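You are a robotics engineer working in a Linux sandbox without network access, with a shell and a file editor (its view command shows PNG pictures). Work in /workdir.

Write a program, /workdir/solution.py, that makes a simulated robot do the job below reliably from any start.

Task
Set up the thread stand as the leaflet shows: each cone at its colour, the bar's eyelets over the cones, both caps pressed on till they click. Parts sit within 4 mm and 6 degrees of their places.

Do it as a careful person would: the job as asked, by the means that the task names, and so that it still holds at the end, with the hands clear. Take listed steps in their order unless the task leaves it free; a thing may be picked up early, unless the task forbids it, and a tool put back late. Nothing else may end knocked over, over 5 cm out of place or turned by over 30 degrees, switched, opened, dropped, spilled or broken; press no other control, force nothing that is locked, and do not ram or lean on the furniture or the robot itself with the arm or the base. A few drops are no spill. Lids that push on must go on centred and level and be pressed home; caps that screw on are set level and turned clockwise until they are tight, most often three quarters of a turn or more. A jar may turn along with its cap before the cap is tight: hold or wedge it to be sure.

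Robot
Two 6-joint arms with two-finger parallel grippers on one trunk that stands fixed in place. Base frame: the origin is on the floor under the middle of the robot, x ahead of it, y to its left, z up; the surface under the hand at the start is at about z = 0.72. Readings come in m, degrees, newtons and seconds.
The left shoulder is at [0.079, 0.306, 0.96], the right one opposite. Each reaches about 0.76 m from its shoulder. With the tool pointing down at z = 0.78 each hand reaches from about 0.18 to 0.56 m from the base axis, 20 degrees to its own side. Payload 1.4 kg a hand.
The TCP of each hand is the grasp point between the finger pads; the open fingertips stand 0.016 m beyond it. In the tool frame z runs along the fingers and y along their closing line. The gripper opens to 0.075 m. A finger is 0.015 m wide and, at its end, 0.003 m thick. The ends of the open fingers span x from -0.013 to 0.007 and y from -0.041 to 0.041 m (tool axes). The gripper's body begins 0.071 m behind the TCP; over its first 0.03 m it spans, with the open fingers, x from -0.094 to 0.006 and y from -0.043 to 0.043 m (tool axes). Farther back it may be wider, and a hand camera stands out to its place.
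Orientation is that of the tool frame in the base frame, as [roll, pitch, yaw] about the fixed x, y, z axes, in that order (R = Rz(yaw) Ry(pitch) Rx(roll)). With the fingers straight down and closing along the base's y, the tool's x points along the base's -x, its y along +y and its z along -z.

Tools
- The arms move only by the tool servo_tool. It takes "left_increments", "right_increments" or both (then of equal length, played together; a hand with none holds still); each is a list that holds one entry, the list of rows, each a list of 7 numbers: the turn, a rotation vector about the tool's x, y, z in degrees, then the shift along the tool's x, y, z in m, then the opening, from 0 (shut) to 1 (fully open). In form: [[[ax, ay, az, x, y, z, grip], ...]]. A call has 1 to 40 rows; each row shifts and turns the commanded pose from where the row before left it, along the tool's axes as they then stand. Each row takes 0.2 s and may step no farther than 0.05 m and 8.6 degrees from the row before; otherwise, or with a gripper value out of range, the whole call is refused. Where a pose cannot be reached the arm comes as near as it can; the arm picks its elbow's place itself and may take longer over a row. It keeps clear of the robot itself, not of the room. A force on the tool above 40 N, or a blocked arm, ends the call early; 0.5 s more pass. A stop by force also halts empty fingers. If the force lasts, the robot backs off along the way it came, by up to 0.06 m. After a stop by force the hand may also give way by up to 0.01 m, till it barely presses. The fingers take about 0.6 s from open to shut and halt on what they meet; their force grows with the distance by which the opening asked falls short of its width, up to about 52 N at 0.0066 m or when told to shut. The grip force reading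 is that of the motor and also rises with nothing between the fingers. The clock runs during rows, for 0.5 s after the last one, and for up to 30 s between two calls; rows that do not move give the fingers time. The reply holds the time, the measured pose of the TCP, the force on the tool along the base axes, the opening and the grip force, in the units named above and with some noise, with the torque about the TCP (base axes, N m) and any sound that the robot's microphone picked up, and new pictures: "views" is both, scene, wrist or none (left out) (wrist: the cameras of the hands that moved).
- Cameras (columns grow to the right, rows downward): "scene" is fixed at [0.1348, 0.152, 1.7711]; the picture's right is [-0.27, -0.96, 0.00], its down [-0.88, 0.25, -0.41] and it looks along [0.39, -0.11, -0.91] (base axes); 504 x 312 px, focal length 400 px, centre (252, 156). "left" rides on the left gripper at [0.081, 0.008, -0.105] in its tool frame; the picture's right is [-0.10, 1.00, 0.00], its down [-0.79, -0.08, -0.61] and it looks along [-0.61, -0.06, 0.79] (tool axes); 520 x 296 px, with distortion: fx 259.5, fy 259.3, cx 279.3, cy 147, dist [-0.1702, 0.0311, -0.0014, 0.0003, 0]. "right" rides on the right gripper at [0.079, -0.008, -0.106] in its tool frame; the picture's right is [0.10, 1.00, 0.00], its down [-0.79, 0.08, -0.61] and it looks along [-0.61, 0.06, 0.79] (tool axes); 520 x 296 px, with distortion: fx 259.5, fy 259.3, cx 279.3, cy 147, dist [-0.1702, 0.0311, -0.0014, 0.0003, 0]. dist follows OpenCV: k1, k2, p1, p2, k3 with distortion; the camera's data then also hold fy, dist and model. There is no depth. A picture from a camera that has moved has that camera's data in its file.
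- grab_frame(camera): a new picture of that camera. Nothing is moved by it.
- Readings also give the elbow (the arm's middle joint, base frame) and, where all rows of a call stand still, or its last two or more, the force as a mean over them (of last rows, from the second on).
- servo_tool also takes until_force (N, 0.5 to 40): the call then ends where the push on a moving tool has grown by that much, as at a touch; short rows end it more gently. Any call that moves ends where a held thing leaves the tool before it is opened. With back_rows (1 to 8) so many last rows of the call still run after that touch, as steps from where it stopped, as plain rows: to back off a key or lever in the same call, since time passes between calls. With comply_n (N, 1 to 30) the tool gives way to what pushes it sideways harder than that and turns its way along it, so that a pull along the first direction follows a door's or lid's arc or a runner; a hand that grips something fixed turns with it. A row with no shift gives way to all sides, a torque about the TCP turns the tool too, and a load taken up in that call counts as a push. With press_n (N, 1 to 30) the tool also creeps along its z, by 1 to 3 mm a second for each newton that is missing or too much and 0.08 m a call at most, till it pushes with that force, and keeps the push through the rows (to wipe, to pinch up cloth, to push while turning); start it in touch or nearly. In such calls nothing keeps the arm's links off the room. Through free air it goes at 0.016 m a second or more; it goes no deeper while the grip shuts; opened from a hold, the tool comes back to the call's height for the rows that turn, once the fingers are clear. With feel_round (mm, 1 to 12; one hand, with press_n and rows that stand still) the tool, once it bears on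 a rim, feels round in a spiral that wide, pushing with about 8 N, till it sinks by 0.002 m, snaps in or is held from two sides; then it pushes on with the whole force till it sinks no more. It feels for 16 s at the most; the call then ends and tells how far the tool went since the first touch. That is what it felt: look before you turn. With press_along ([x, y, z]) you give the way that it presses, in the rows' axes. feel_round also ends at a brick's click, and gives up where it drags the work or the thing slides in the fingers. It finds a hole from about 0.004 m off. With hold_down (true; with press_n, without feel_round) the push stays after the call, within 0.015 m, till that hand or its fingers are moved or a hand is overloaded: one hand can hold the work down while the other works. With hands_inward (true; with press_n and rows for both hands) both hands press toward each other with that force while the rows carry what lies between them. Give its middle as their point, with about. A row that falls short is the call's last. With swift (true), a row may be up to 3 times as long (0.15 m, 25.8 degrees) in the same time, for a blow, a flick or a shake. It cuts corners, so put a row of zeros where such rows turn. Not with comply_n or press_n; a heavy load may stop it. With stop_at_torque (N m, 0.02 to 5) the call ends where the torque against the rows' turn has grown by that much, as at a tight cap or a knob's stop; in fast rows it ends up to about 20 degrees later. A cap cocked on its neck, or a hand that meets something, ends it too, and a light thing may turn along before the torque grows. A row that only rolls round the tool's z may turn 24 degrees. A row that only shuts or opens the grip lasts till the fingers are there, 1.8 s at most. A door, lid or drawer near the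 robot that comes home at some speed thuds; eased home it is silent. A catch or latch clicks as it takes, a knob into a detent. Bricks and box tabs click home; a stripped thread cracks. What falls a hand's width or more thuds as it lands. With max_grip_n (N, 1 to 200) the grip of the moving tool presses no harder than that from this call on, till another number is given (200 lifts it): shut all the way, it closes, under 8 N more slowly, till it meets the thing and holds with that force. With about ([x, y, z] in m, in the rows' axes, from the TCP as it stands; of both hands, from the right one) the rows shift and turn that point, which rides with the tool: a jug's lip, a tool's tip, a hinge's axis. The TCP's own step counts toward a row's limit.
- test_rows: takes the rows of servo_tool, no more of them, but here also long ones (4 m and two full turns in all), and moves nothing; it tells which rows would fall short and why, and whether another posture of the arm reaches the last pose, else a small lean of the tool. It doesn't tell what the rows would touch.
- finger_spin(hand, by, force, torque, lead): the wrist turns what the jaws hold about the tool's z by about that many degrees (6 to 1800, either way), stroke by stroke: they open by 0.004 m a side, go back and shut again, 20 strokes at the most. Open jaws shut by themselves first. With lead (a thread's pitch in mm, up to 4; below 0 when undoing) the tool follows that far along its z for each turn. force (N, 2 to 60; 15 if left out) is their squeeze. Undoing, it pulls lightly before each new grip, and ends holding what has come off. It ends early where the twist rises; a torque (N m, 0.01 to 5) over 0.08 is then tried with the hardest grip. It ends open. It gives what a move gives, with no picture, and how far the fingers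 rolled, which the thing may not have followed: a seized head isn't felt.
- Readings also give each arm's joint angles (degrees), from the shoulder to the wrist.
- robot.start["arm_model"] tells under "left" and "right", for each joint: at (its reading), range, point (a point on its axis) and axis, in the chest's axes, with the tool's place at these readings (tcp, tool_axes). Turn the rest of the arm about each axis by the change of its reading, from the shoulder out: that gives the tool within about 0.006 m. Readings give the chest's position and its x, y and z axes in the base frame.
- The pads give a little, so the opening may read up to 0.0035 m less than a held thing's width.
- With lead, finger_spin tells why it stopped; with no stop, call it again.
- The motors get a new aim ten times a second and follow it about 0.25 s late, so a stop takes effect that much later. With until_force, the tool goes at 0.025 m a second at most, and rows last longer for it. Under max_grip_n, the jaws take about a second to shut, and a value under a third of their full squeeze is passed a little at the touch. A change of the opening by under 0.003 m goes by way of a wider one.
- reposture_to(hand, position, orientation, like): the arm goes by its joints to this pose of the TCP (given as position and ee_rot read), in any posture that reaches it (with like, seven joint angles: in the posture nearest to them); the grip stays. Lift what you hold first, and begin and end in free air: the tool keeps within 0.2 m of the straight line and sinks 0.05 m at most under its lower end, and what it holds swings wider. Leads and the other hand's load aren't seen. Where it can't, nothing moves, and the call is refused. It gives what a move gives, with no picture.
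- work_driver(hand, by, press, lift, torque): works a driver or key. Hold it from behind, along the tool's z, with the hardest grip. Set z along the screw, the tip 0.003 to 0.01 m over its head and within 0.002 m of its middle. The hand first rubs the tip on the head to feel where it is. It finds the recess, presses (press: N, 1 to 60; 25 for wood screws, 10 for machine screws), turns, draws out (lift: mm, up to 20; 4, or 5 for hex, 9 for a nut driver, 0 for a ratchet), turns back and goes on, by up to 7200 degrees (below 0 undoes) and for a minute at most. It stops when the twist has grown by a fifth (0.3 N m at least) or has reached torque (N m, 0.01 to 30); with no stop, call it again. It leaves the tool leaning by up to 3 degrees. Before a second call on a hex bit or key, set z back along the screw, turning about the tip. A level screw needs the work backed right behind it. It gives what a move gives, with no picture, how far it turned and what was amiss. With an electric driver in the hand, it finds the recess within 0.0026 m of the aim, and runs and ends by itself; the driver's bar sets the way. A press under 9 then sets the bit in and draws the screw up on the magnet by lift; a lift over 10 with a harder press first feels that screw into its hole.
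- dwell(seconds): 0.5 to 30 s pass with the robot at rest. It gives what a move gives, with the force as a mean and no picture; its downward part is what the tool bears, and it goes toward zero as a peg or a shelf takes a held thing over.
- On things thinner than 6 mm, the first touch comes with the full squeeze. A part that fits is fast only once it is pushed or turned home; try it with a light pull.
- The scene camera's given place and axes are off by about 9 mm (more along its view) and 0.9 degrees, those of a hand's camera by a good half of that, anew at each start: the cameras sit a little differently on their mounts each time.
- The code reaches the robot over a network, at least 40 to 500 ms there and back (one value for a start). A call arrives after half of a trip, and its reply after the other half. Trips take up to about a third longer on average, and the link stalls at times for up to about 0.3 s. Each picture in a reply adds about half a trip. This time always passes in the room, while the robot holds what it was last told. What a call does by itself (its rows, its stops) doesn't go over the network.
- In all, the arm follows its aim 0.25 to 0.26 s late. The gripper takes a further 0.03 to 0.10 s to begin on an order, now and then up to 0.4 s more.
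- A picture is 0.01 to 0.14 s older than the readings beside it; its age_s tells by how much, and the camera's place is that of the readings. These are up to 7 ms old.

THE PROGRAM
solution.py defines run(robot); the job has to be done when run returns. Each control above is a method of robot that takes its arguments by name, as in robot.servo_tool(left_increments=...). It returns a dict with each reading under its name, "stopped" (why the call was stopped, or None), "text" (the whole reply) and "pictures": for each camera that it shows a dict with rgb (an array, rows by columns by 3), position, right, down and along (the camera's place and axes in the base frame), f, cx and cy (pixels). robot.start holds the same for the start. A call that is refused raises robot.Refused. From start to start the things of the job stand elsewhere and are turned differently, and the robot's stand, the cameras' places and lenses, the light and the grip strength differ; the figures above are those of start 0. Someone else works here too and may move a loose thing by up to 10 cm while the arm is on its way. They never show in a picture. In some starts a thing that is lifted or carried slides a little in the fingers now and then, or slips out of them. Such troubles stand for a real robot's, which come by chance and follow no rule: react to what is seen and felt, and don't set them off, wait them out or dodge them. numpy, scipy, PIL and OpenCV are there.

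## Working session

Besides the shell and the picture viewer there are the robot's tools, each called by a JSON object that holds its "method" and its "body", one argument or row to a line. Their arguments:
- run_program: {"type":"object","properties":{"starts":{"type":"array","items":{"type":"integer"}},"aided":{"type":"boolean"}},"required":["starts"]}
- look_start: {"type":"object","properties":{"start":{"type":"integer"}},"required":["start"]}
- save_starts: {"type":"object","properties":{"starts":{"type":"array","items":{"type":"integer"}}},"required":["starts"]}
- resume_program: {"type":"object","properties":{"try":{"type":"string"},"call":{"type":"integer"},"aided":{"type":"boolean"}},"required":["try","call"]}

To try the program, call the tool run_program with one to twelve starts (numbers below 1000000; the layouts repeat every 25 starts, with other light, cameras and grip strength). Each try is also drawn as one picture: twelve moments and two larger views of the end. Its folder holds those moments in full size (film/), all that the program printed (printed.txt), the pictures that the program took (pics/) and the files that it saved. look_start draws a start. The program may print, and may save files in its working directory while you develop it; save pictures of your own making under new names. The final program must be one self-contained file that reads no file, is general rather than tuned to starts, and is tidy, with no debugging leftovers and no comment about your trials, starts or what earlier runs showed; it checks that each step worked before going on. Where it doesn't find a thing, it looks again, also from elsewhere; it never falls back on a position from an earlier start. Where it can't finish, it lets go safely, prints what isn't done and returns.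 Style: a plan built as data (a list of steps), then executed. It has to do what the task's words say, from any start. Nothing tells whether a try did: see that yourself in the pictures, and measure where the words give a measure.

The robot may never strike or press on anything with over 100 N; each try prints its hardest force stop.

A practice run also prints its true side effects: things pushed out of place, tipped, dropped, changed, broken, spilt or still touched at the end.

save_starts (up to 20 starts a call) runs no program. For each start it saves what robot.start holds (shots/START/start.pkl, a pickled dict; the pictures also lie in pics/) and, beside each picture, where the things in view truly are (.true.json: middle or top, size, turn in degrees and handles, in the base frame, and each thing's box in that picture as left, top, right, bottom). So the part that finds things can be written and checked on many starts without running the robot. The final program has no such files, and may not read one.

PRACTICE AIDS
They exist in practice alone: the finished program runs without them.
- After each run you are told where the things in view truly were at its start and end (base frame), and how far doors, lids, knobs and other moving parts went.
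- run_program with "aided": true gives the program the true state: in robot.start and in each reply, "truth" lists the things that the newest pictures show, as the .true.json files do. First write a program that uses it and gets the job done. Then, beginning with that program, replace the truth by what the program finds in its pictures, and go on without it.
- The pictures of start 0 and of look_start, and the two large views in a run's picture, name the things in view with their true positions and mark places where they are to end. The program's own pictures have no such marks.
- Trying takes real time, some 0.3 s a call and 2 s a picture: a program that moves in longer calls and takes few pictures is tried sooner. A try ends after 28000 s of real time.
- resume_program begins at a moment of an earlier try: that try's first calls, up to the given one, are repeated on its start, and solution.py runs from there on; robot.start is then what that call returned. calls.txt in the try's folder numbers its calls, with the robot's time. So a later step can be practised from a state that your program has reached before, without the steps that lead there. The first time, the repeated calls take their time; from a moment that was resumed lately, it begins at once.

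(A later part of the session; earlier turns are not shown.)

```bash
cd /workdir; cat src/a_geom.py src/b_shapes.py
```

```text
"""Sets up the thread stand with two arms, by eye and by touch.

One Kalman filter holds the places of all things and the errors of both arms; it is fed by
fitting the outlines of the things to the hand cameras' pictures. The plan is a list of steps,
each of which brings one part to its seat and looks whether it sits there.
"""
import contextlib
import functools
import itertools
from collections import namedtuple

import cv2
import numpy as np
from scipy.spatial.transform import Rotation

MM = 1e-3
DEG = np.pi / 180
TABLE = 0.72
X, Y, Z = 0, 1, 2
UP = np.array([0.0, 0.0, 1.0])
norm = np.linalg.norm


# ---------------------------------------------------------------- poses (4 x 4, also in stacks)

def shift(p):
    p = np.asarray(p, float)
    pose = np.tile(np.eye(4), p.shape[:-1] + (1, 1))
    pose[..., :3, 3] = p
    return pose


def turn(axis, angle):
    angle = np.asarray(angle, float)
    pose = np.tile(np.eye(4), angle.shape + (1, 1))
    i, j = (axis + 1) % 3, (axis + 2) % 3
    pose[..., i, i] = pose[..., j, j] = np.cos(angle)
    pose[..., j, i] = np.sin(angle)
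    pose[..., i, j] = -np.sin(angle)
    return pose


def from_twist(step):
    """The pose for a shift and a rotation vector."""
    step = np.asarray(step, float)
    pose = shift(step[..., :3])
    pose[..., :3, :3] = Rotation.from_rotvec(step[..., 3:]).as_matrix()
    return pose


def to_twist(pose):
    return np.r_[pose[:3, 3], Rotation.from_matrix(pose[:3, :3]).as_rotvec()]


def inverse(pose):
    out = pose.copy()
    out[..., :3, :3] = np.swapaxes(pose[..., :3, :3], -1, -2)
    out[..., :3, 3:] = -out[..., :3, :3] @ pose[..., :3, 3:]
    return out


def apply(pose, points):
    points = np.asarray(points, float)
    if points.ndim == 1:
        return pose[..., :3, :3] @ points + pose[..., :3, 3]
    return points @ np.swapaxes(pose[..., :3, :3], -1, -2) + pose[..., None, :3, 3]


def adjoint(pose):
    """Carries a small twist from the pose's own axes to those of its parent."""
    out = np.zeros((6, 6))
    out[:3, :3] = out[3:, 3:] = pose[:3, :3]
    out[:3, 3:] = np.cross(pose[:3, 3], pose[:3, :3].T).T
    return out


def spread(mm, degrees):
    """The covariance of a pose with these standard deviations along and about its axes."""
    return np.diag(np.r_[np.ones(3) * mm * MM, np.ones(3) * degrees * DEG] ** 2)


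def place_of(pose):
    return pose[..., :3, 3]


def heading(pose):
    return np.arctan2(pose[..., 1, 0], pose[..., 0, 0])


def bearing(vector):
    return np.arctan2(vector[..., 1], vector[..., 0])


def wrapped(angle):
    return (angle + np.pi) % (2 * np.pi) - np.pi


def lean(pose):
    return np.arccos(np.clip(pose[..., 2, 2], -1, 1))


def pointing(azimuth, tilt):
    """Fingers down, then leant by tilt toward the azimuth."""
    return turn(Z, azimuth) @ turn(Y, np.pi - np.asarray(tilt))


# ---------------------------------------------------------------- the arm's kinematics

AXES = (Z, Y, Y, Y, X, Z)
LINKS = shift([(0, 0, 0), (0.02, 0, 0), (0, 0, 0.264), (0, 0, 0.2522), (0, 0, 0.074), (0, 0, 0)])
FLANGE = shift((0.044, 0, 0.16635))
LIMITS = np.array([(-130, -80, 14, -68, -80, -112), (130, 110, 152, 96, 80, 112)]) * DEG


def forward(q):
    """The frames of the six joints and of the tool, from the arm's root."""
    frames, pose = [], np.eye(4)
    for i, axis in enumerate(AXES):
        pose = pose @ LINKS[i] @ turn(axis, q[..., i])
        frames.append(pose)
    return np.stack(frames + [pose @ FLANGE], -3)


def backward(tool):
    """Joint angles for a tool pose given from the arm's root; a stretched elbow if too far."""
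    wrist = place_of(tool @ inverse(FLANGE))
    yaw = bearing(wrist)
    rest = turn(Z, -yaw) @ tool
    pitch = np.arctan2(rest[..., 0, 2], rest[..., 2, 2])
    upper, fore, hand = LINKS[2:5, 2, 3]
    out = np.hypot(wrist[..., 0], wrist[..., 1]) - LINKS[1, 0, 3] - hand * np.sin(pitch)
    up = wrist[..., 2] - hand * np.cos(pitch)
    elbow = np.arccos(np.clip((out ** 2 + up ** 2 - upper ** 2 - fore ** 2) / (2 * upper * fore), -1, 1))
    shoulder = np.arctan2(out, up) - np.arctan2(fore * np.sin(elbow), upper + fore * np.cos(elbow))
    return np.stack([yaw, shoulder, elbow, wrapped(pitch - shoulder - elbow),
                     -np.arcsin(np.clip(rest[..., 1, 2], -1, 1)),
                     np.arctan2(rest[..., 1, 0], rest[..., 1, 1])], -1)


def jacobian(frames):
    """The tool's twist, in its own axes, for each joint's turn."""
    local = inverse(frames[6]) @ frames[:6]
    axes = local[np.arange(6), :3, AXES]
    return np.r_[np.cross(place_of(local), axes).T, axes.T]


def weight_torques(frames):
    """About what each joint bears of the arm's own weight, in N m."""
    p = place_of(frames)
    middles = np.stack([(p[..., 1, :] + p[..., 2, :]) / 2, (p[..., 2, :] + p[..., 3, :]) / 2,
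                        p[..., 4, :], apply(frames[..., 6, :, :], (-0.03, 0, -0.1))], -2)
    weights = 9.81 * np.array([1.3, 1.0, 0.6, 0.7]) * (np.array([1, 2, 3, 5]) >= np.arange(6)[:, None])
    levers = weights @ middles - weights.sum(1)[:, None] * p[..., :6, :]
    axes = np.stack([frames[..., i, :3, axis] for i, axis in enumerate(AXES)], -2)
    return (np.cross(UP, levers) * axes).sum(-1)


# ---------------------------------------------------------------- shapes (built in mm, kept in m)

class Shape:
    """A solid made of boxes and turned bodies, with the edges that a camera sees of it, running anticlockwise."""

    def __init__(self):
        self.points, self.tangents, self.faces, self.sharp = [], [], [], []
        self.boxes, self.frusta, self.flanks = [], [], []
        self.probes = []

    def edge(self, points, tangents, faces=np.zeros((2, 3)), sharp=True):
        """Edge points between two faces; one that isn't sharp shows only on the silhouette."""
        count = len(points)
        self.points += list(np.asarray(points) * MM)
        self.tangents += list(np.broadcast_to(tangents, (count, 3)))
        self.faces += list(np.broadcast_to(faces, (count, 2, 3)))
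        self.sharp += [sharp] * count

    def line(self, a, b, count, **looks):
        a, b = np.array(a, float), np.array(b, float)
        self.edge(a + np.outer((np.arange(count) + 0.5) / count, b - a), (b - a) / norm(b - a), **looks)

    def rectangle(self, x0, x1, y0, y1, z, counts):
        corners = [(x0, y0, z), (x1, y0, z), (x1, y1, z), (x0, y1, z)]
        for i in range(4):
            self.line(corners[i - 1], corners[i], counts[(i + 1) % 2])

    def box(self, low, high):
        self.boxes.append((np.array(low) * MM, np.array(high) * MM))

    def ring(self, middle, radius, count, slopes=((0, 0), (0, 0)), sharp=True):
        angle = (np.arange(count) + 0.5) * 2 * np.pi / count
        out = np.c_[np.cos(angle), np.sin(angle), 0 * angle]
        faces = np.stack([out * dz - UP * dr for dr, dz in slopes], 1)
        self.edge(np.array(middle) + radius * out, np.cross(UP, out), faces, sharp)

    def rod(self, a, b, radius_a, radius_b, count=0):
        """A frustum, with so many points on each of its two flanks."""
        frustum = np.r_[a, b, radius_a, radius_b] * MM
        self.frusta.append(frustum)
        self.flanks += [np.r_[frustum, (i + 0.5) / count] for i in range(count)]

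    def lathe(self, x, y, profile, pitch, sharp=(), bare=()):
        """An upright turned body; its profile runs upward, and its points lie pitch apart."""
        steps = np.diff(np.r_[[(0, profile[0][1])], profile, [(0, profile[-1][1])]], axis=0)
        for i, (radius, z) in enumerate(profile):
            if i not in bare:
                self.ring((x, y, z), radius, max(6, round(2 * np.pi * radius / pitch)), steps[i:i + 2], i in sharp)
        for (r0, z0), (r1, z1) in zip(profile, profile[1:]):
            if z1 > z0:
                self.rod((x, y, z0), (x, y, z1), r0, r1, round((z1 - z0) / pitch))

    def paint(self, colour, points):
        """Points that show this colour from any side."""
        self.probes.append((colour, np.array(points) * MM))

    def done(self):
        self.points, self.tangents = np.reshape(self.points, (-1, 3)), np.reshape(self.tangents, (-1, 3))
        self.faces, self.sharp = np.reshape(self.faces, (-1, 2, 3)), np.array(self.sharp, bool)
        self.frusta, self.flanks = np.reshape(self.frusta, (-1, 8)), np.reshape(self.flanks, (-1, 9))
        self.boxes = np.reshape(self.boxes, (-1, 2, 3))
        self.skin = np.concatenate([self.points] + [self.grazing(np.array(eye))[0]
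                                                    for eye in ((9.0, 0.1, 1), (0.1, 9.0, 1))])
        self.hull = self.skin[::max(1, len(self.skin) // 70)]
        corners = np.r_[self.skin, self.boxes.reshape(-1, 3), self.frusta[:, :6].reshape(-1, 3)]
        self.low, self.high = corners.min(0), corners.max(0)
        self.middle = (self.low + self.high) / 2
        self.size = norm(corners - self.middle, axis=1).max()
        return self

    def grazing(self, eye):
        """Where the sight lines from eye touch the flanks of the turned bodies."""
        a, b, ra, rb, share = np.split(self.flanks, [3, 6, 7, 8], 1)
        length = norm(b - a, axis=1, keepdims=True)
        axis = (b - a) / length
        height = ((eye - a) * axis).sum(1, keepdims=True)
        toward = eye - a - height * axis
        distance = norm(toward, axis=1, keepdims=True) + 1e-9
        cosine = (ra + (rb - ra) * height / length) / distance
        ok = np.tile(np.abs(cosine[:, 0]) < 0.95, 2)
        side = np.sqrt(np.maximum(1 - cosine ** 2, 0)) * np.cross(axis, toward)
        out = np.stack([cosine * toward + side, cosine * toward - side]) / distance
        along = b - a + (rb - ra) * out
        return (a + ra * out + share * along).reshape(-1, 3)[ok], (along / length * [[[1]], [[-1]]]).reshape(-1, 3)[ok]

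    def edges(self, eye):
        """The edge points that are seen from eye, and their tangents."""
        facing = np.einsum('nfk,nk->nf', self.faces, eye - self.points) >= 0
        shown = (facing.sum(1) == 1) | (facing.all(1) & self.sharp)
        points, tangents = self.grazing(eye)
        points, tangents = np.r_[self.points[shown], points], np.r_[self.tangents[shown], tangents]
        free = ~self.hides(eye, points, -0.3 * MM)
        return points[free], tangents[free]

    def cylindrical(self, points):
        """For each frustum: the points' heights along it and offsets from its axis, and its length."""
        a, b = self.frusta[:, None, :3], self.frusta[:, None, 3:6]
        length = norm(b - a, axis=2)
        axis = (b - a) / length[..., None]
        height = ((points - a) * axis).sum(2)
        return height, points - a - height[..., None] * axis, length

    def hides(self, eye, points, margin):
        """Which of the points lie behind the solid, grown by margin."""
        hidden = np.zeros(len(points), bool)
        sight = eye - points + 1e-12
        for low, high in self.boxes:
            a, b = (low - margin - points) / sight, (high + margin - points) / sight
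            hidden |= np.minimum(a, b).max(1, initial=0) < np.maximum(a, b).min(1, initial=1)
        height, offset, length = self.cylindrical(points)
        eye_height, eye_offset, _ = self.cylindrical(eye[None])
        climb, drift = eye_height - height + 1e-12, eye_offset - offset
        a, b = (-margin - height) / climb, (length + margin - height) / climb
        first, last = np.maximum(np.minimum(a, b), 0), np.minimum(np.maximum(a, b), 1)
        taper = (self.frusta[:, 7:8] - self.frusta[:, 6:7]) / length
        radius, growth = self.frusta[:, 6:7] + margin + taper * height, taper * climb
        square = (drift ** 2).sum(2) - growth ** 2
        linear = (offset * drift).sum(2) - radius * growth
        constant = (offset ** 2).sum(2) - radius ** 2
        nearest = np.clip(-linear / np.maximum(square, 1e-12), first, last)
        least = np.min([(square * t + 2 * linear) * t + constant for t in (first, last, nearest)], 0)
        return hidden | ((first < last) & (least < 0)).any(0)

    def distance(self, points):
        """How far the points lie outside the solid."""
        height, offset, length = self.cylindrical(points)
        radius = self.frusta[:, 6:7] + (self.frusta[:, 7:8] - self.frusta[:, 6:7]) * np.clip(height / length, 0, 1)
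        radial, axial = norm(offset, axis=2) - radius, np.abs(height - length / 2) - length / 2
        gaps = [np.stack([radial, axial, radial * 0 - 1], -1)]
        gaps += [np.maximum(low - points, points - high)[None] for low, high in self.boxes]
        gaps = np.concatenate(gaps)
        return (norm(np.maximum(gaps, 0), axis=2) + np.minimum(gaps.max(2), 0)).min(0)


SPINDLES = (112.5, 37.5, -37.5, -112.5)
SOCKETS = (75.0, -75.0)
SOCKET_X, LABEL_X = 55.7, -34.8
PLATE, PAD, SOCKET_TOP, SPINDLE_TOP = 14.0, 8.0, 46.8, 81.6
SHOULDER, MAST_TOP, BAR = 164.6, 185.6, 11.8
THREADS = ('blue', 'brown', 'white', 'red')


def base_shape():
    shape = Shape()
    shape.box((-42.2, -149.7, 0), (71, 149.7, PLATE - 0.6))
    shape.rectangle(-42.2, 71, -149.7, 149.7, PLATE - 0.6, (20, 50))
    for y in SPINDLES:
        shape.rectangle(LABEL_X - 4.4, LABEL_X + 4.4, y - 17.9, y + 17.9, PLATE + 0.1, (3, 10))
        shape.lathe(0, y, [(4, PLATE), (4, 78.3), (1.7, SPINDLE_TOP)], 5, bare=(0, 1))
    for y in SOCKETS:
        shape.lathe(SOCKET_X, y, [(12.4, PLATE), (12.4, SOCKET_TOP)], 4, sharp=(1,))
        shape.ring((SOCKET_X, y, SOCKET_TOP), 6.85, 14)
    shape.paint('plate', [(x, y, PLATE) for x in (-30, -10, 20) for y in (-140, -75, 0, 75, 140)])
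    shape.paint('vivid', [(LABEL_X, y + dy, PLATE) for y in SPINDLES for dy in (-10, 0, 10)])
    return shape.done()


def pad_shape():
    shape = Shape()
    shape.lathe(0, 0, [(25.8, 0.1), (25.8, 7.4)], 2.5)
    shape.ring((0, 0, 7.4), 5.6, 10)
    shape.paint('black', [(17 * np.cos(a), 17 * np.sin(a), 4) for a in np.arange(8) * np.pi / 4])
    return shape.done()


def holder_shape():
    shape = Shape()
    shape.lathe(0, 0, [(13.45, 0), (12.8, 21.6), (9.8, 29.9)], 2, sharp=(2,))
    shape.ring((0, 0, 29.9), 4.3, 12)
    shape.paint('yellow', [(x, y, 12) for x in (-5, 5) for y in (-5, 5)] + [(0, 0, 6), (0, 0, 18)])
    return shape.done()


def cone_shape(colour):
    shape = Shape()
    shape.lathe(0, 0, [(18.3, 0), (25.4, 10.8), (18, 80.6), (14.7, 84.4), (9.6, 84.4), (8.95, 93.8)], 3.5, sharp=(4, 5))
    shape.ring((0, 0, 93.8), 5.8, 14)
    shape.paint(colour, [(x, y, z) for x in (-8, 8) for y in (-8, 8) for z in (16, 36, 56)])
    return shape.done()


MAST = np.array([(6.85, 0), (6.85, SHOULDER), (3.4, SHOULDER), (3.4, 183), (1.4, MAST_TOP)])
RACK_SEATS = [(0, 36, 4), (0, -36, 4)]


def rack_shape(stocked):
    """The wooden block that the masts stand in."""
    shape = Shape()
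    shape.box((-30, -65, 0), (30, 65, 36))
    shape.rectangle(-30, 30, -65, 65, 36, (8, 24))
    for a in (-1, 1):
        shape.line((30 * a, -65 * a, 0), (30 * a, 65 * a, 0), 24, faces=[(a, 0, 0), -UP], sharp=False)
        for b in (-1, 1):
            shape.line((30 * a, 65 * b, 0), (30 * a, 65 * b, 36), 7, faces=[(a, 0, 0), (0, b, 0)])
    shape.paint('wood', [(x, y, 22) for x in (-14, 14) for y in (-50, -15, 15, 50)])
    for x, y, z in RACK_SEATS * stocked:
        shape.lathe(x, y, MAST + (0, z), 4, bare=(2, 3))
    return shape.done()


def mast_shape():
    shape = Shape()
    shape.lathe(0, 0, MAST, 3, bare=(2, 3))
    shape.paint('steel', [(0, 0, z) for z in range(60, 161, 20)])
    return shape.done()


def bar_shape():
    shape = Shape()
    shape.box((-11, -125, 0), (11, 125, 11.6))
    shape.rectangle(-11, 11, -125, 125, 11.6, (5, 40))
    for a in (-1, 1):
        shape.line((11 * a, -125 * a, 0), (11 * a, 125 * a, 0), 30, faces=[(a, 0, 0), -UP], sharp=False)
    for y in SOCKETS:
        shape.ring((0, y, 11.6), 4.05, 14)
    for y in SPINDLES:
        shape.rod((-12, y, 6.2), (-48, y, 6.2), 1.1, 1.1, 7)
        shape.lathe(-56, y, [(5.9, 5.85), (5.9, 6.55)], 4)
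    shape.paint('white', [(0, y, 8) for y in (-118, -95, -50, -25, 0, 25, 50, 95, 118)])
    return shape.done()


def cap_shape():
    shape = Shape()
    shape.lathe(0, 0, [(9.6, 0), (9.7, 11), (8.6, 14.3), (5.5, 16)], 1.6)
    shape.paint('black', [(x, y, 8) for x in (-3, 3) for y in (-3, 3)])
    return shape.done()


def boxes_shape(*boxes):
    shape = Shape()
    for low, high in boxes:
        shape.box(low, high)
    return shape.done()


CONES = tuple(colour + ' cone' for colour in THREADS)
SHAPES = {
    'base': base_shape(), 'pad': pad_shape(), 'holder': holder_shape(), 'mast': mast_shape(),
    'bar': bar_shape(), 'cap': cap_shape(),
    **{cone: cone_shape(colour) for cone, colour in zip(CONES, THREADS)},
    'rack': rack_shape(False), 'stocked rack': rack_shape(True),
    'leaflet': boxes_shape(((0, -212, -260), (307, 212, 0))),
    'walls': boxes_shape(((-600, -700, -100), (400, -520, 600)), ((295, -700, -100), (400, 700, 600)),
                         ((-250, 490, -100), (400, 700, 350))),
}
LEAFLET = shift((0.0875, 0, 0)) @ turn(Y, -60 * DEG)
TABLE_TOP = np.array([(-0.195, -0.505), (0.29, 0.41)])

# Brightness and hues against the table's: the middle and the half width.
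COLOURS = {
    'plate': ((0.05, -0.15, -0.32), (0.3, 0.05, 0.08)),
    'black': ((-1.15, -0.15, -0.32), (0.35, 0.08, 0.12)),
    'yellow': ((-0.4, 0.06, 1.15), (0.5, 0.12, 0.5)),
    'blue': ((-0.5, -0.46, -0.9), (0.45, 0.16, 0.28)),
    'brown': ((-0.85, 0.16, 0.04), (0.4, 0.11, 0.17)),
    'white': ((0.2, -0.11, -0.24), (0.4, 0.05, 0.09)),
    'red': ((-0.7, 0.95, 0.15), (0.45, 0.35, 0.2)),
    'wood': ((-0.08, 0.08, 0.11), (0.42, 0.07, 0.1)),
    'steel': ((0.0, -0.06, -0.17), (0.4, 0.09, 0.18)),
}

# One finger's corners in the tool frame, y counted from its pad.
FINGER = np.array([(-54.9, 2.7, -40.7), (-17.85, 0.15, 0.75), (-4.5, 0.1, 15.7), (6.2, 0, 15.6),
                   (6.75, 2.7, 15.9), (6.9, 7.45, -11.6), (7.15, 23.2, -49.8)])
FINGER_ROOT = np.array([(7.5, 24, -60), (0, 28, -75), (-90, 20, -75), (-90, 4, -70)])
PALM = np.array([(7, -50, -56), (7, 50, -56), (7, 70, -100), (7, -70, -100)])


def both_fingers(corners, opening):
    return [(corners + (0, opening / 2 / MM, 0)) * (1, side, 1) for side in (1, -1)]


def fingers_shape(opening):
    shape = Shape()
    for corners, way in zip(both_fingers(FINGER, opening), (1, -1)):
        for a, b, count in zip(corners, corners[1:], (10, 8, 4, 2, 10, 14)):
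            shape.line(*[a + 0.06 * (b - a), b - 0.06 * (b - a)][::way], count)
    return shape.done()


@functools.cache
def hand_balls(opening):
    """Balls (x, y, z, radius) that fill the gripper and its camera, in the tool frame."""
    balls = []
    for corners in both_fingers(np.r_[FINGER, FINGER_ROOT], opening):
        for path in ((2, 1, 0, 10), (3, 4, 5, 6), (2, 5), (1, 6), (3, 1)):
            for a, b in zip(corners[list(path)], corners[list(path[1:])]):
                balls += [(*p, 0) for p in np.linspace(a, b, int(norm(b - a) / 11) + 2)]
    balls += [(x, y, -85, 14) for x in (-80, -56, -32, -8) for y in (-32, 0, 32)]
    balls += [(-44, 0, -125, 38), (-44, 0, -166, 42), (80, 0, -106, CAMERA_RADIUS), (50, 0, -112, 8), (20, 0, -118, 8)]
    return np.unique(np.round(balls, 1), axis=0) * MM


COARSE_HAND = np.array([(0, 0, -10, 42), (-40, 0, -70, 65), (-44, 0, -150, 50), (80, 0, -106, 25)]) * MM


@functools.cache
def hand_shape(opening):
    """The gripper as it hides things from the other hand's camera."""
    half = opening / 2 / MM
    return boxes_shape(((-18, -half - 8, -12), (7, half + 8, 16)), ((-55, -half - 20, -42), (7, half + 20, -12)),
                       ((-94, -half - 28, -200), (7, half + 28, -42)), ((7, -20, -125), (98, 20, -88)))


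CAMERA_RADIUS = 19
```

```bash
cd /workdir; cat src/c_see.py src/d_belief.py
```

```text
# ---------------------------------------------------------------- pictures

Fit = namedtuple('Fit', 'pose weight pull score count')
SWELL = 0.3  # pixels by which blur may move a whole outline out or in


class Picture:
    """One picture of a hand camera. All points given to it are in the camera's own frame."""

    def __init__(self, data):
        self.rgb = data['rgb'].astype(np.float32)
        self.size = np.array(self.rgb.shape[1::-1])
        self.focal = np.array([data['f'], data.get('fy', data['f'])])
        self.centre = np.array([data['cx'], data['cy']])
        self.lens = np.array(data.get('dist', np.zeros(5)), float)
        self.masked = np.zeros(self.rgb.shape[:2], np.uint8)
        self.maps = {}
        self.tint = None

    def pixels(self, points):
        depth = np.maximum(points[..., 2], 1e-3)
        x, y = points[..., 0] / depth, points[..., 1] / depth
        k1, k2, p1, p2, k3 = self.lens
        r2 = x * x + y * y
        radial = 1 + r2 * (k1 + r2 * (k2 + r2 * k3))
        bent = np.stack([x * radial + 2 * p1 * x * y + p2 * (r2 + 2 * x * x),
                         y * radial + 2 * p2 * x * y + p1 * (r2 + 2 * y * y)], -1)
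        return np.clip(bent * self.focal + self.centre, -9999, 9999)

    def cells(self, pixels, border=3):
        """Rows and columns of the pixels, and which of them show the room."""
        ok = ((pixels > border) & (pixels < self.size - 1 - border)).all(-1)
        index = np.where(ok[..., None], pixels, 0).round().astype(int)
        return index[..., 1], index[..., 0], ok & (self.masked[index[..., 1], index[..., 0]] == 0)

    def mask_gripper(self, tool, opening):
        for corners in both_fingers(np.r_[FINGER, FINGER_ROOT], opening) + [PALM]:
            rim = np.concatenate([np.linspace(a, b, 5) for a, b in zip(corners, np.roll(corners, -1, 0))])
            cv2.fillPoly(self.masked, [self.pixels(apply(tool, rim * MM)).round().astype(np.int32)], 1)
        self.masked = cv2.dilate(self.masked, np.ones((5, 5), np.uint8))

    def outline(self, shape, pose, blockers=(), anywhere=False):
        """The shape's edge points that are in sight, with their pixels and their normals in the picture."""
        points, tangents = shape.edges(place_of(inverse(pose)))
        seen = apply(pose, points)
        pixels = self.pixels(seen)
        ok = (seen[:, 2] > 0.02) & (self.cells(pixels)[2] | anywhere) & self.unblocked(seen, blockers)
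        along = self.pixels(apply(pose, points[ok] + 1e-4 * tangents[ok])) - pixels[ok]
        return points[ok], pixels[ok], along[:, ::-1] * (-1, 1) / (norm(along, axis=1, keepdims=True) + 1e-12)

    @staticmethod
    def unblocked(points, blockers):
        free = np.ones(len(points), bool)
        for shape, pose, margin in blockers:
            back = inverse(pose)
            free &= ~shape.hides(place_of(back), apply(back, points), margin)
        return free

    def slopes(self, pose, points, normals):
        """How far the edge points move along their normals for a twist of the shape."""
        moved = self.pixels(apply(pose, points + 1e-5 * np.r_[np.zeros((1, 3)), np.eye(3)][:, None]))
        slope = ((moved[1:] - moved[0]) * normals).sum(2).T / 1e-5
        return np.c_[slope, np.cross(points, slope)]

    def steps_across(self, pixels, normals, reach):
        """The places and heights of the colour steps along each normal."""
        offsets = np.arange(-reach - 2, reach + 2.01, 0.5)
        grid = (pixels[:, None, None] + offsets[:, None, None] * normals[:, None, None]
                + np.array([-1, 0, 1])[:, None] * (normals[:, ::-1] * (1, -1))[:, None, None])
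        values = cv2.remap(self.rgb, grid.reshape(len(pixels), -1, 2).astype(np.float32), None,
                           cv2.INTER_CUBIC, borderMode=cv2.BORDER_REPLICATE)
        values = values.reshape(len(pixels), -1, 3, 3).mean(2)
        height = norm(values[:, 3:] - values[:, :-3], axis=2)
        before, here, after = height[:, :-2], height[:, 1:-1], height[:, 2:]
        peak = (here > before) & (here >= after)
        finer = 0.25 * (before - after) / np.minimum(before - 2 * here + after, -1e-6)
        return offsets[1:-4] + 0.75 + np.where(peak, finer, 0), np.where(peak, here, 0)

    def fit(self, shape, expected, doubt, blockers=(), start=None, slack=3.0):
        """Draws the shape's outline onto the picture's edges, from slack pixels off."""
        pose = expected if start is None else start
        for width in [w for w in (4.0, 2.5, 1.6) if w <= slack] + [1.1, 0.7]:
            points, pixels, normals = self.outline(shape, pose, blockers)
            if len(points) < 6:
                return Fit(pose, np.zeros((6, 6)), np.zeros(6), 0.0, 0)
            offsets, heights = self.steps_across(pixels, normals, np.ceil(2.5 * width))
            strength = np.minimum(heights / 12, 1) ** 2 * np.sqrt(np.minimum(heights / 40, 1))
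            slopes, home, step = self.slopes(pose, points, normals), to_twist(inverse(pose) @ expected), np.zeros(6)
            for _ in range(4):
                belief = strength * np.exp(-0.5 * ((offsets - (slopes @ step)[:, None]) / width) ** 2)
                total = belief.sum(1)
                trust = total / (total + 0.15)
                swelling = trust @ slopes / (trust.sum() + (width / SWELL) ** 2)
                weighted = (slopes - swelling).T * trust / width ** 2
                weight, pull = weighted @ slopes, weighted @ ((belief * offsets).sum(1) / (total + 1e-9))
                step = home + doubt @ np.linalg.solve(np.eye(6) + weight @ doubt, pull - weight @ home)
            pose = pose @ from_twist(step)
        return Fit(pose, weight, pull - weight @ step, trust.mean(), len(trust))

    def edge_map(self, blur):
        """For eight directions, how near each pixel lies to an edge across that direction."""
        if blur not in self.maps:
            smooth = cv2.GaussianBlur(self.rgb, (0, 0), 0.8)
            gx, gy = cv2.Sobel(smooth, cv2.CV_32F, 1, 0) / 8, cv2.Sobel(smooth, cv2.CV_32F, 0, 1) / 8
            xx, xy, yy = (gx * gx).sum(2), (gx * gy).sum(2), (gy * gy).sum(2)
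            strength = np.minimum(np.sqrt(xx + yy) / 10, 1) * (self.masked == 0)
            angle = 0.5 * np.arctan2(2 * xy, xx - yy)
            layers = [(strength * np.cos(angle - k * np.pi / 8) ** 8).astype(np.float32) for k in range(8)]
            self.maps[blur] = np.array([cv2.GaussianBlur(cv2.dilate(layer, np.ones((blur, blur), np.uint8)),
                                                         (0, 0), blur / 3) for layer in layers])
        return self.maps[blur]

    def edge_scores(self, shape, typical, poses, blur, blockers=()):
        """How well the outline, as it looks at a typical pose, meets edges at each of the poses."""
        points, _, normals = self.outline(shape, typical, blockers, anywhere=True)
        every = max(1, len(points) // 70)
        direction = np.round(bearing(normals[::every]) / (np.pi / 8)).astype(int) % 8
        rows, columns, ok = self.cells(self.pixels(apply(poses, points[::every])))
        return ((self.edge_map(blur)[direction, rows, columns] - 0.35) * ok).sum(1) / max(1, len(direction))

    def search(self, shape, expected, doubt, blockers=(), start=None, within=None, draws=1500, tries=3):
        """Like fit, for a shape whose place is known too roughly for that."""
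        start = expected if start is None else start
        steps = np.random.default_rng(0).multivariate_normal(np.zeros(6), doubt if within is None else within,
                                                             draws, method='eigh', check_valid='ignore')
        scores = self.edge_scores(shape, start, start @ from_twist(steps), 5, blockers)
        fits = [self.fit(shape, expected, doubt, blockers, start @ from_twist(steps[i]))
                for i in np.argsort(-scores)[:tries]]
        return max(fits, key=lambda fit: (fit.score - 0.35) * fit.count)

    def features(self):
        """Brightness and two hues for each pixel, as logarithms."""
        if 'features' not in self.maps:
            logs = np.log(cv2.GaussianBlur(self.rgb, (0, 0), 0.7) + 6)
            self.maps['features'] = logs @ np.array([[1 / 3, 1, 0.5], [1 / 3, -1, 0.5], [1 / 3, 0, -1]], np.float32)
        return self.maps['features']

    def colour_map(self, colour):
        """How much each pixel looks like the colour, measured against the table's."""
        if colour not in self.maps:
            if colour == 'vivid':
                self.maps[colour] = np.max([self.colour_map(c) for c in THREADS], 0)
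            else:
                middle, width = COLOURS[colour]
                off = np.maximum(np.abs(self.features() - self.tint - middle) / width - 1, 0)
                self.maps[colour] = np.exp(-2 * (off ** 2).sum(2))
        return self.maps[colour]

    def colour_scores(self, shape, poses, blockers=()):
        """The share of the shape's painted points that show their colour, and the share in sight."""
        scores, shares = [], []
        for colour, points in shape.probes:
            seen = apply(poses, points)
            rows, columns, ok = self.cells(self.pixels(seen))
            ok &= self.unblocked(seen.reshape(-1, 3), blockers).reshape(ok.shape)
            scores.append((self.colour_map(colour)[rows, columns] * ok).sum(-1) / np.maximum(ok.sum(-1), 1))
            shares.append(ok.mean(-1))
        return np.mean(scores, 0), np.mean(shares, 0)


# ---------------------------------------------------------------- what the robot believes

class Belief:
    """A Kalman filter over a tree of poses. Doubts are twists in each pose's own axes."""

    def __init__(self):
        self.doubt = np.zeros((0, 0))
        self.members = []

    def add(self, member, doubt):
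        member.slots = len(self.doubt) + np.arange(len(doubt))
        self.doubt = np.pad(self.doubt, (0, len(doubt)))
        self.members.append(member)
        self.loosen(member, doubt)
        return member

    def remove(self, member):
        self.members.remove(member)
        self.doubt = np.delete(np.delete(self.doubt, member.slots, 0), member.slots, 1)
        for other in self.members:
            other.slots = other.slots - len(member.slots) * (other.slots > member.slots[0])

    def loosen(self, member, doubt):
        self.doubt[np.ix_(member.slots, member.slots)] += doubt

    def fade(self, slots, keep, doubt):
        """Keeps only a share of what is known about these slots, and adds new doubt."""
        self.doubt[slots] *= keep
        self.doubt[:, slots] *= keep
        self.doubt[np.ix_(slots, slots)] += doubt

    def reset(self, thing, parent, local, doubt):
        thing.parent, thing.local = parent, local
        self.fade(thing.slots, 0, doubt)

    def slopes(self, member):
        out = np.zeros((6, len(self.doubt)))
        if member is not None:
            if member.parent is not None:
                out = adjoint(inverse(member.local)) @ self.slopes(member.parent)
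            out[:, member.slots] += member.own_slopes()
        return out

    def relative(self, origin, member):
        """The member's pose as seen from origin (None is the room), and its slopes over the state."""
        pose = member.pose if origin is None else inverse(origin.pose) @ member.pose
        return pose, self.slopes(member) - adjoint(inverse(pose)) @ self.slopes(origin)

    def doubt_between(self, origin, member):
        slopes = self.relative(origin, member)[1]
        return slopes @ self.doubt @ slopes.T

    def attach(self, thing, parent):
        """From now on the thing rides with this parent."""
        local, slopes = self.relative(parent, thing)
        change = np.eye(len(self.doubt))
        change[thing.slots] = slopes
        self.doubt = change @ self.doubt @ change.T
        thing.parent, thing.local = parent, local

    def spin(self, thing, angle):
        """Turns the frame of a round thing about its axis, which changes nothing."""
        change = np.eye(len(self.doubt))
        change[np.ix_(thing.slots, thing.slots)] = adjoint(turn(Z, -angle))
        self.doubt = change @ self.doubt @ change.T
        thing.local = thing.local @ turn(Z, angle)

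    def surprise(self, origin, member, measured, weight):
        """The squared distance, in standard deviations, of a measured pose from the expected one."""
        pose, slopes = self.relative(origin, member)
        off = to_twist(inverse(pose) @ measured)
        return off @ np.linalg.solve(np.eye(6) + weight @ slopes @ self.doubt @ slopes.T, weight @ off)

    def absorb(self, origin, member, measured, weight, pull=np.zeros(6)):
        """Takes in a measured pose of the member, with its inverse covariance."""
        total = np.zeros(len(self.doubt))
        for _ in range(4):
            pose, slopes = self.relative(origin, member)
            off = to_twist(inverse(pose) @ measured) + slopes @ total
            linked = self.doubt @ slopes.T
            gain = linked @ np.linalg.inv(np.eye(6) + weight @ slopes @ linked)
            step = gain @ (weight @ off + pull) - total
            total += step
            for other in self.members:
                other.correct(step[other.slots])
            if np.abs(step).max() < 2e-3:
                break
        self.doubt -= gain @ weight @ linked.T
        self.doubt = (self.doubt + self.doubt.T) / 2


class Thing:
    """Anything with a pose: a part, the stand, a camera."""

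    def __init__(self, kind, parent, local):
        self.kind, self.parent, self.local = kind, parent, local
        self.seat = None
        self.sightings = self.misses = 0

    @property
    def shape(self):
        return SHAPES[self.kind]

    @property
    def pose(self):
        return self.local if self.parent is None else self.parent.pose @ self.local

    @staticmethod
    def own_slopes():
        return np.eye(6)

    def correct(self, step):
        self.local = self.local @ from_twist(step)


FRICTION = np.array([0.28, 0.8, 0.6, 0.6, 0.48, 0.33]) * DEG
PLAY = np.array([3.0, 0.8, 0.5, 0.2, 1.9, 1.1]) * 1e-3
USUAL = np.array([0, 35, 60, 50, 0, 0]) * DEG
REST = np.array([8, -12, 95, 82, 0, 0]) * DEG
DRIFT = np.array([0.06, 0.07, 0.1, 0.12, 0.1, 0.1]) * DEG


class Arm:
    """One arm: its readings, and the errors that lie between them and the fingers' true pose.

    The errors are, six of each: the joints' zeros, gains, sag and play, a drift that is
    forgotten as the arm moves, the pose of the arm's root and that of the fingers.
    """

    parent = None

    def __init__(self, side, start, belief):
        self.side, self.belief = side, belief
        model = start['arm_model'][side]
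        self.root = shift(np.add(start['chest position'], (*model['point'][0][:2], model['point'][1][2])))
        self.errors = np.zeros(42)
        self.errors[18:24] = -PLAY
        widths = np.r_[[0.04] * 6, [0.008] * 6, [0.005] * 6, [0.0006] * 6, DRIFT]
        belief.add(self, np.diag(np.r_[widths ** 2, np.diag(spread(7, 1.2)), np.diag(spread(1.5, 0.4))]))
        self.slack = np.zeros(6)
        self.q = self.joints_in(start)
        self.command = self.q.copy()
        self.opening = start[side + '_opening']
        self.lead = np.array([-FRICTION, FRICTION])
        self.grip = 1.0
        self.held = self.hold = None
        self.refresh()
        self.rest = self.true_frames(REST * (np.sign(self.root[1, 3]), 1, 1, 1, 1, 1))
        picture = start['pictures'][side]
        mount = shift(picture['position'])
        mount[:3, :3] = Rotation.from_matrix(np.c_[picture['right'], picture['down'], picture['along']]).as_matrix()
        self.camera = belief.add(Thing('camera', self, inverse(self.read_pose(start)) @ mount), spread(6, 0.6))

    def read_pose(self, reply):
        pose = shift(reply[self.side + '_position'])
        pose[:3, :3] = Rotation.from_euler('xyz', reply[self.side + '_ee_rot'], degrees=True).as_matrix()
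        return pose

    def joints_in(self, reply):
        """The joint angles, made finer than they are read by way of the tool's position."""
        q = np.radians(reply[self.side + '_joint angles'])[[0, 1, 3, 4, 5, 6]] + np.radians([0, 0, -13.77, 13.79, -90, 0])
        q = q * (-1, 1, 1, 1, -1, -1) if self.side == 'left' else q
        frames = forward(q)
        off = to_twist(inverse(self.root @ frames[6]) @ self.read_pose(reply)) * (7, 7, 7, 1, 1, 1)
        slopes = jacobian(frames) * np.c_[[7, 7, 7, 1, 1, 1]]
        return q + np.linalg.solve(slopes.T @ slopes + np.eye(6), slopes.T @ off)

    @staticmethod
    def bends(q, slack):
        return np.stack(np.broadcast_arrays(1.0, q - USUAL, weight_torques(forward(q)), slack, 1.0), -2)

    def true_frames(self, q, slack=0.0):
        bent = q + (self.bends(q, slack) * self.errors[:30].reshape(5, 6)).sum(-2)
        frames = self.root @ from_twist(self.errors[30:36]) @ forward(bent)
        frames[..., 6, :, :] = frames[..., 6, :, :] @ from_twist(self.errors[36:])
        return frames

    def joints_for(self, pose, slack=0.0):
        """The readings at which the fingers truly stand at the pose, and how far inside their limits."""
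        bent = backward(inverse(self.root @ from_twist(self.errors[30:36])) @ pose @ inverse(from_twist(self.errors[36:])))
        q = bent
        for _ in range(2):
            q = bent - (self.bends(q, slack) * self.errors[:30].reshape(5, 6)).sum(-2)
        room = np.minimum(q - LIMITS[0], LIMITS[1] - q).min(-1)
        return q, np.where(bent[..., 2] > 0, room, -1.0)

    def refresh(self):
        self.frames = self.true_frames(self.q, self.slack)
        self.pose = self.frames[6]

    def own_slopes(self):
        joints = jacobian(self.frames)
        root = adjoint(inverse(self.pose) @ self.root @ from_twist(self.errors[30:36]))
        return np.concatenate([joints * row for row in self.bends(self.q, self.slack)] + [root, np.eye(6)], 1)

    def correct(self, step):
        self.errors += step
        self.refresh()

    def follow(self, reply, commands=()):
        """Takes in the readings after these commands; tracks on which side of its play each joint lies."""
        q, motor, last = self.joints_in(reply), self.q, self.q
        for command in commands:
            motor = np.clip(motor, command - FRICTION, command + FRICTION)
            stop = np.where(np.abs(motor - q) > 0.35 * DEG, motor, last)
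            self.slack, last = np.clip(self.slack + (stop - last) / PLAY, -1, 1), stop
        self.slack = np.clip(self.slack + (q - last) / PLAY, -1, 1)
        way = norm(q - self.q)
        keep = np.exp(-(way + 0.01 * (way > 0.1 * DEG)) / 0.4)
        self.errors[24:30] *= keep
        self.belief.fade(self.slots[24:30], keep, np.diag(DRIFT ** 2) * (1 - keep ** 2))
        self.q, self.opening = q, reply[self.side + '_opening']
        self.refresh()
```

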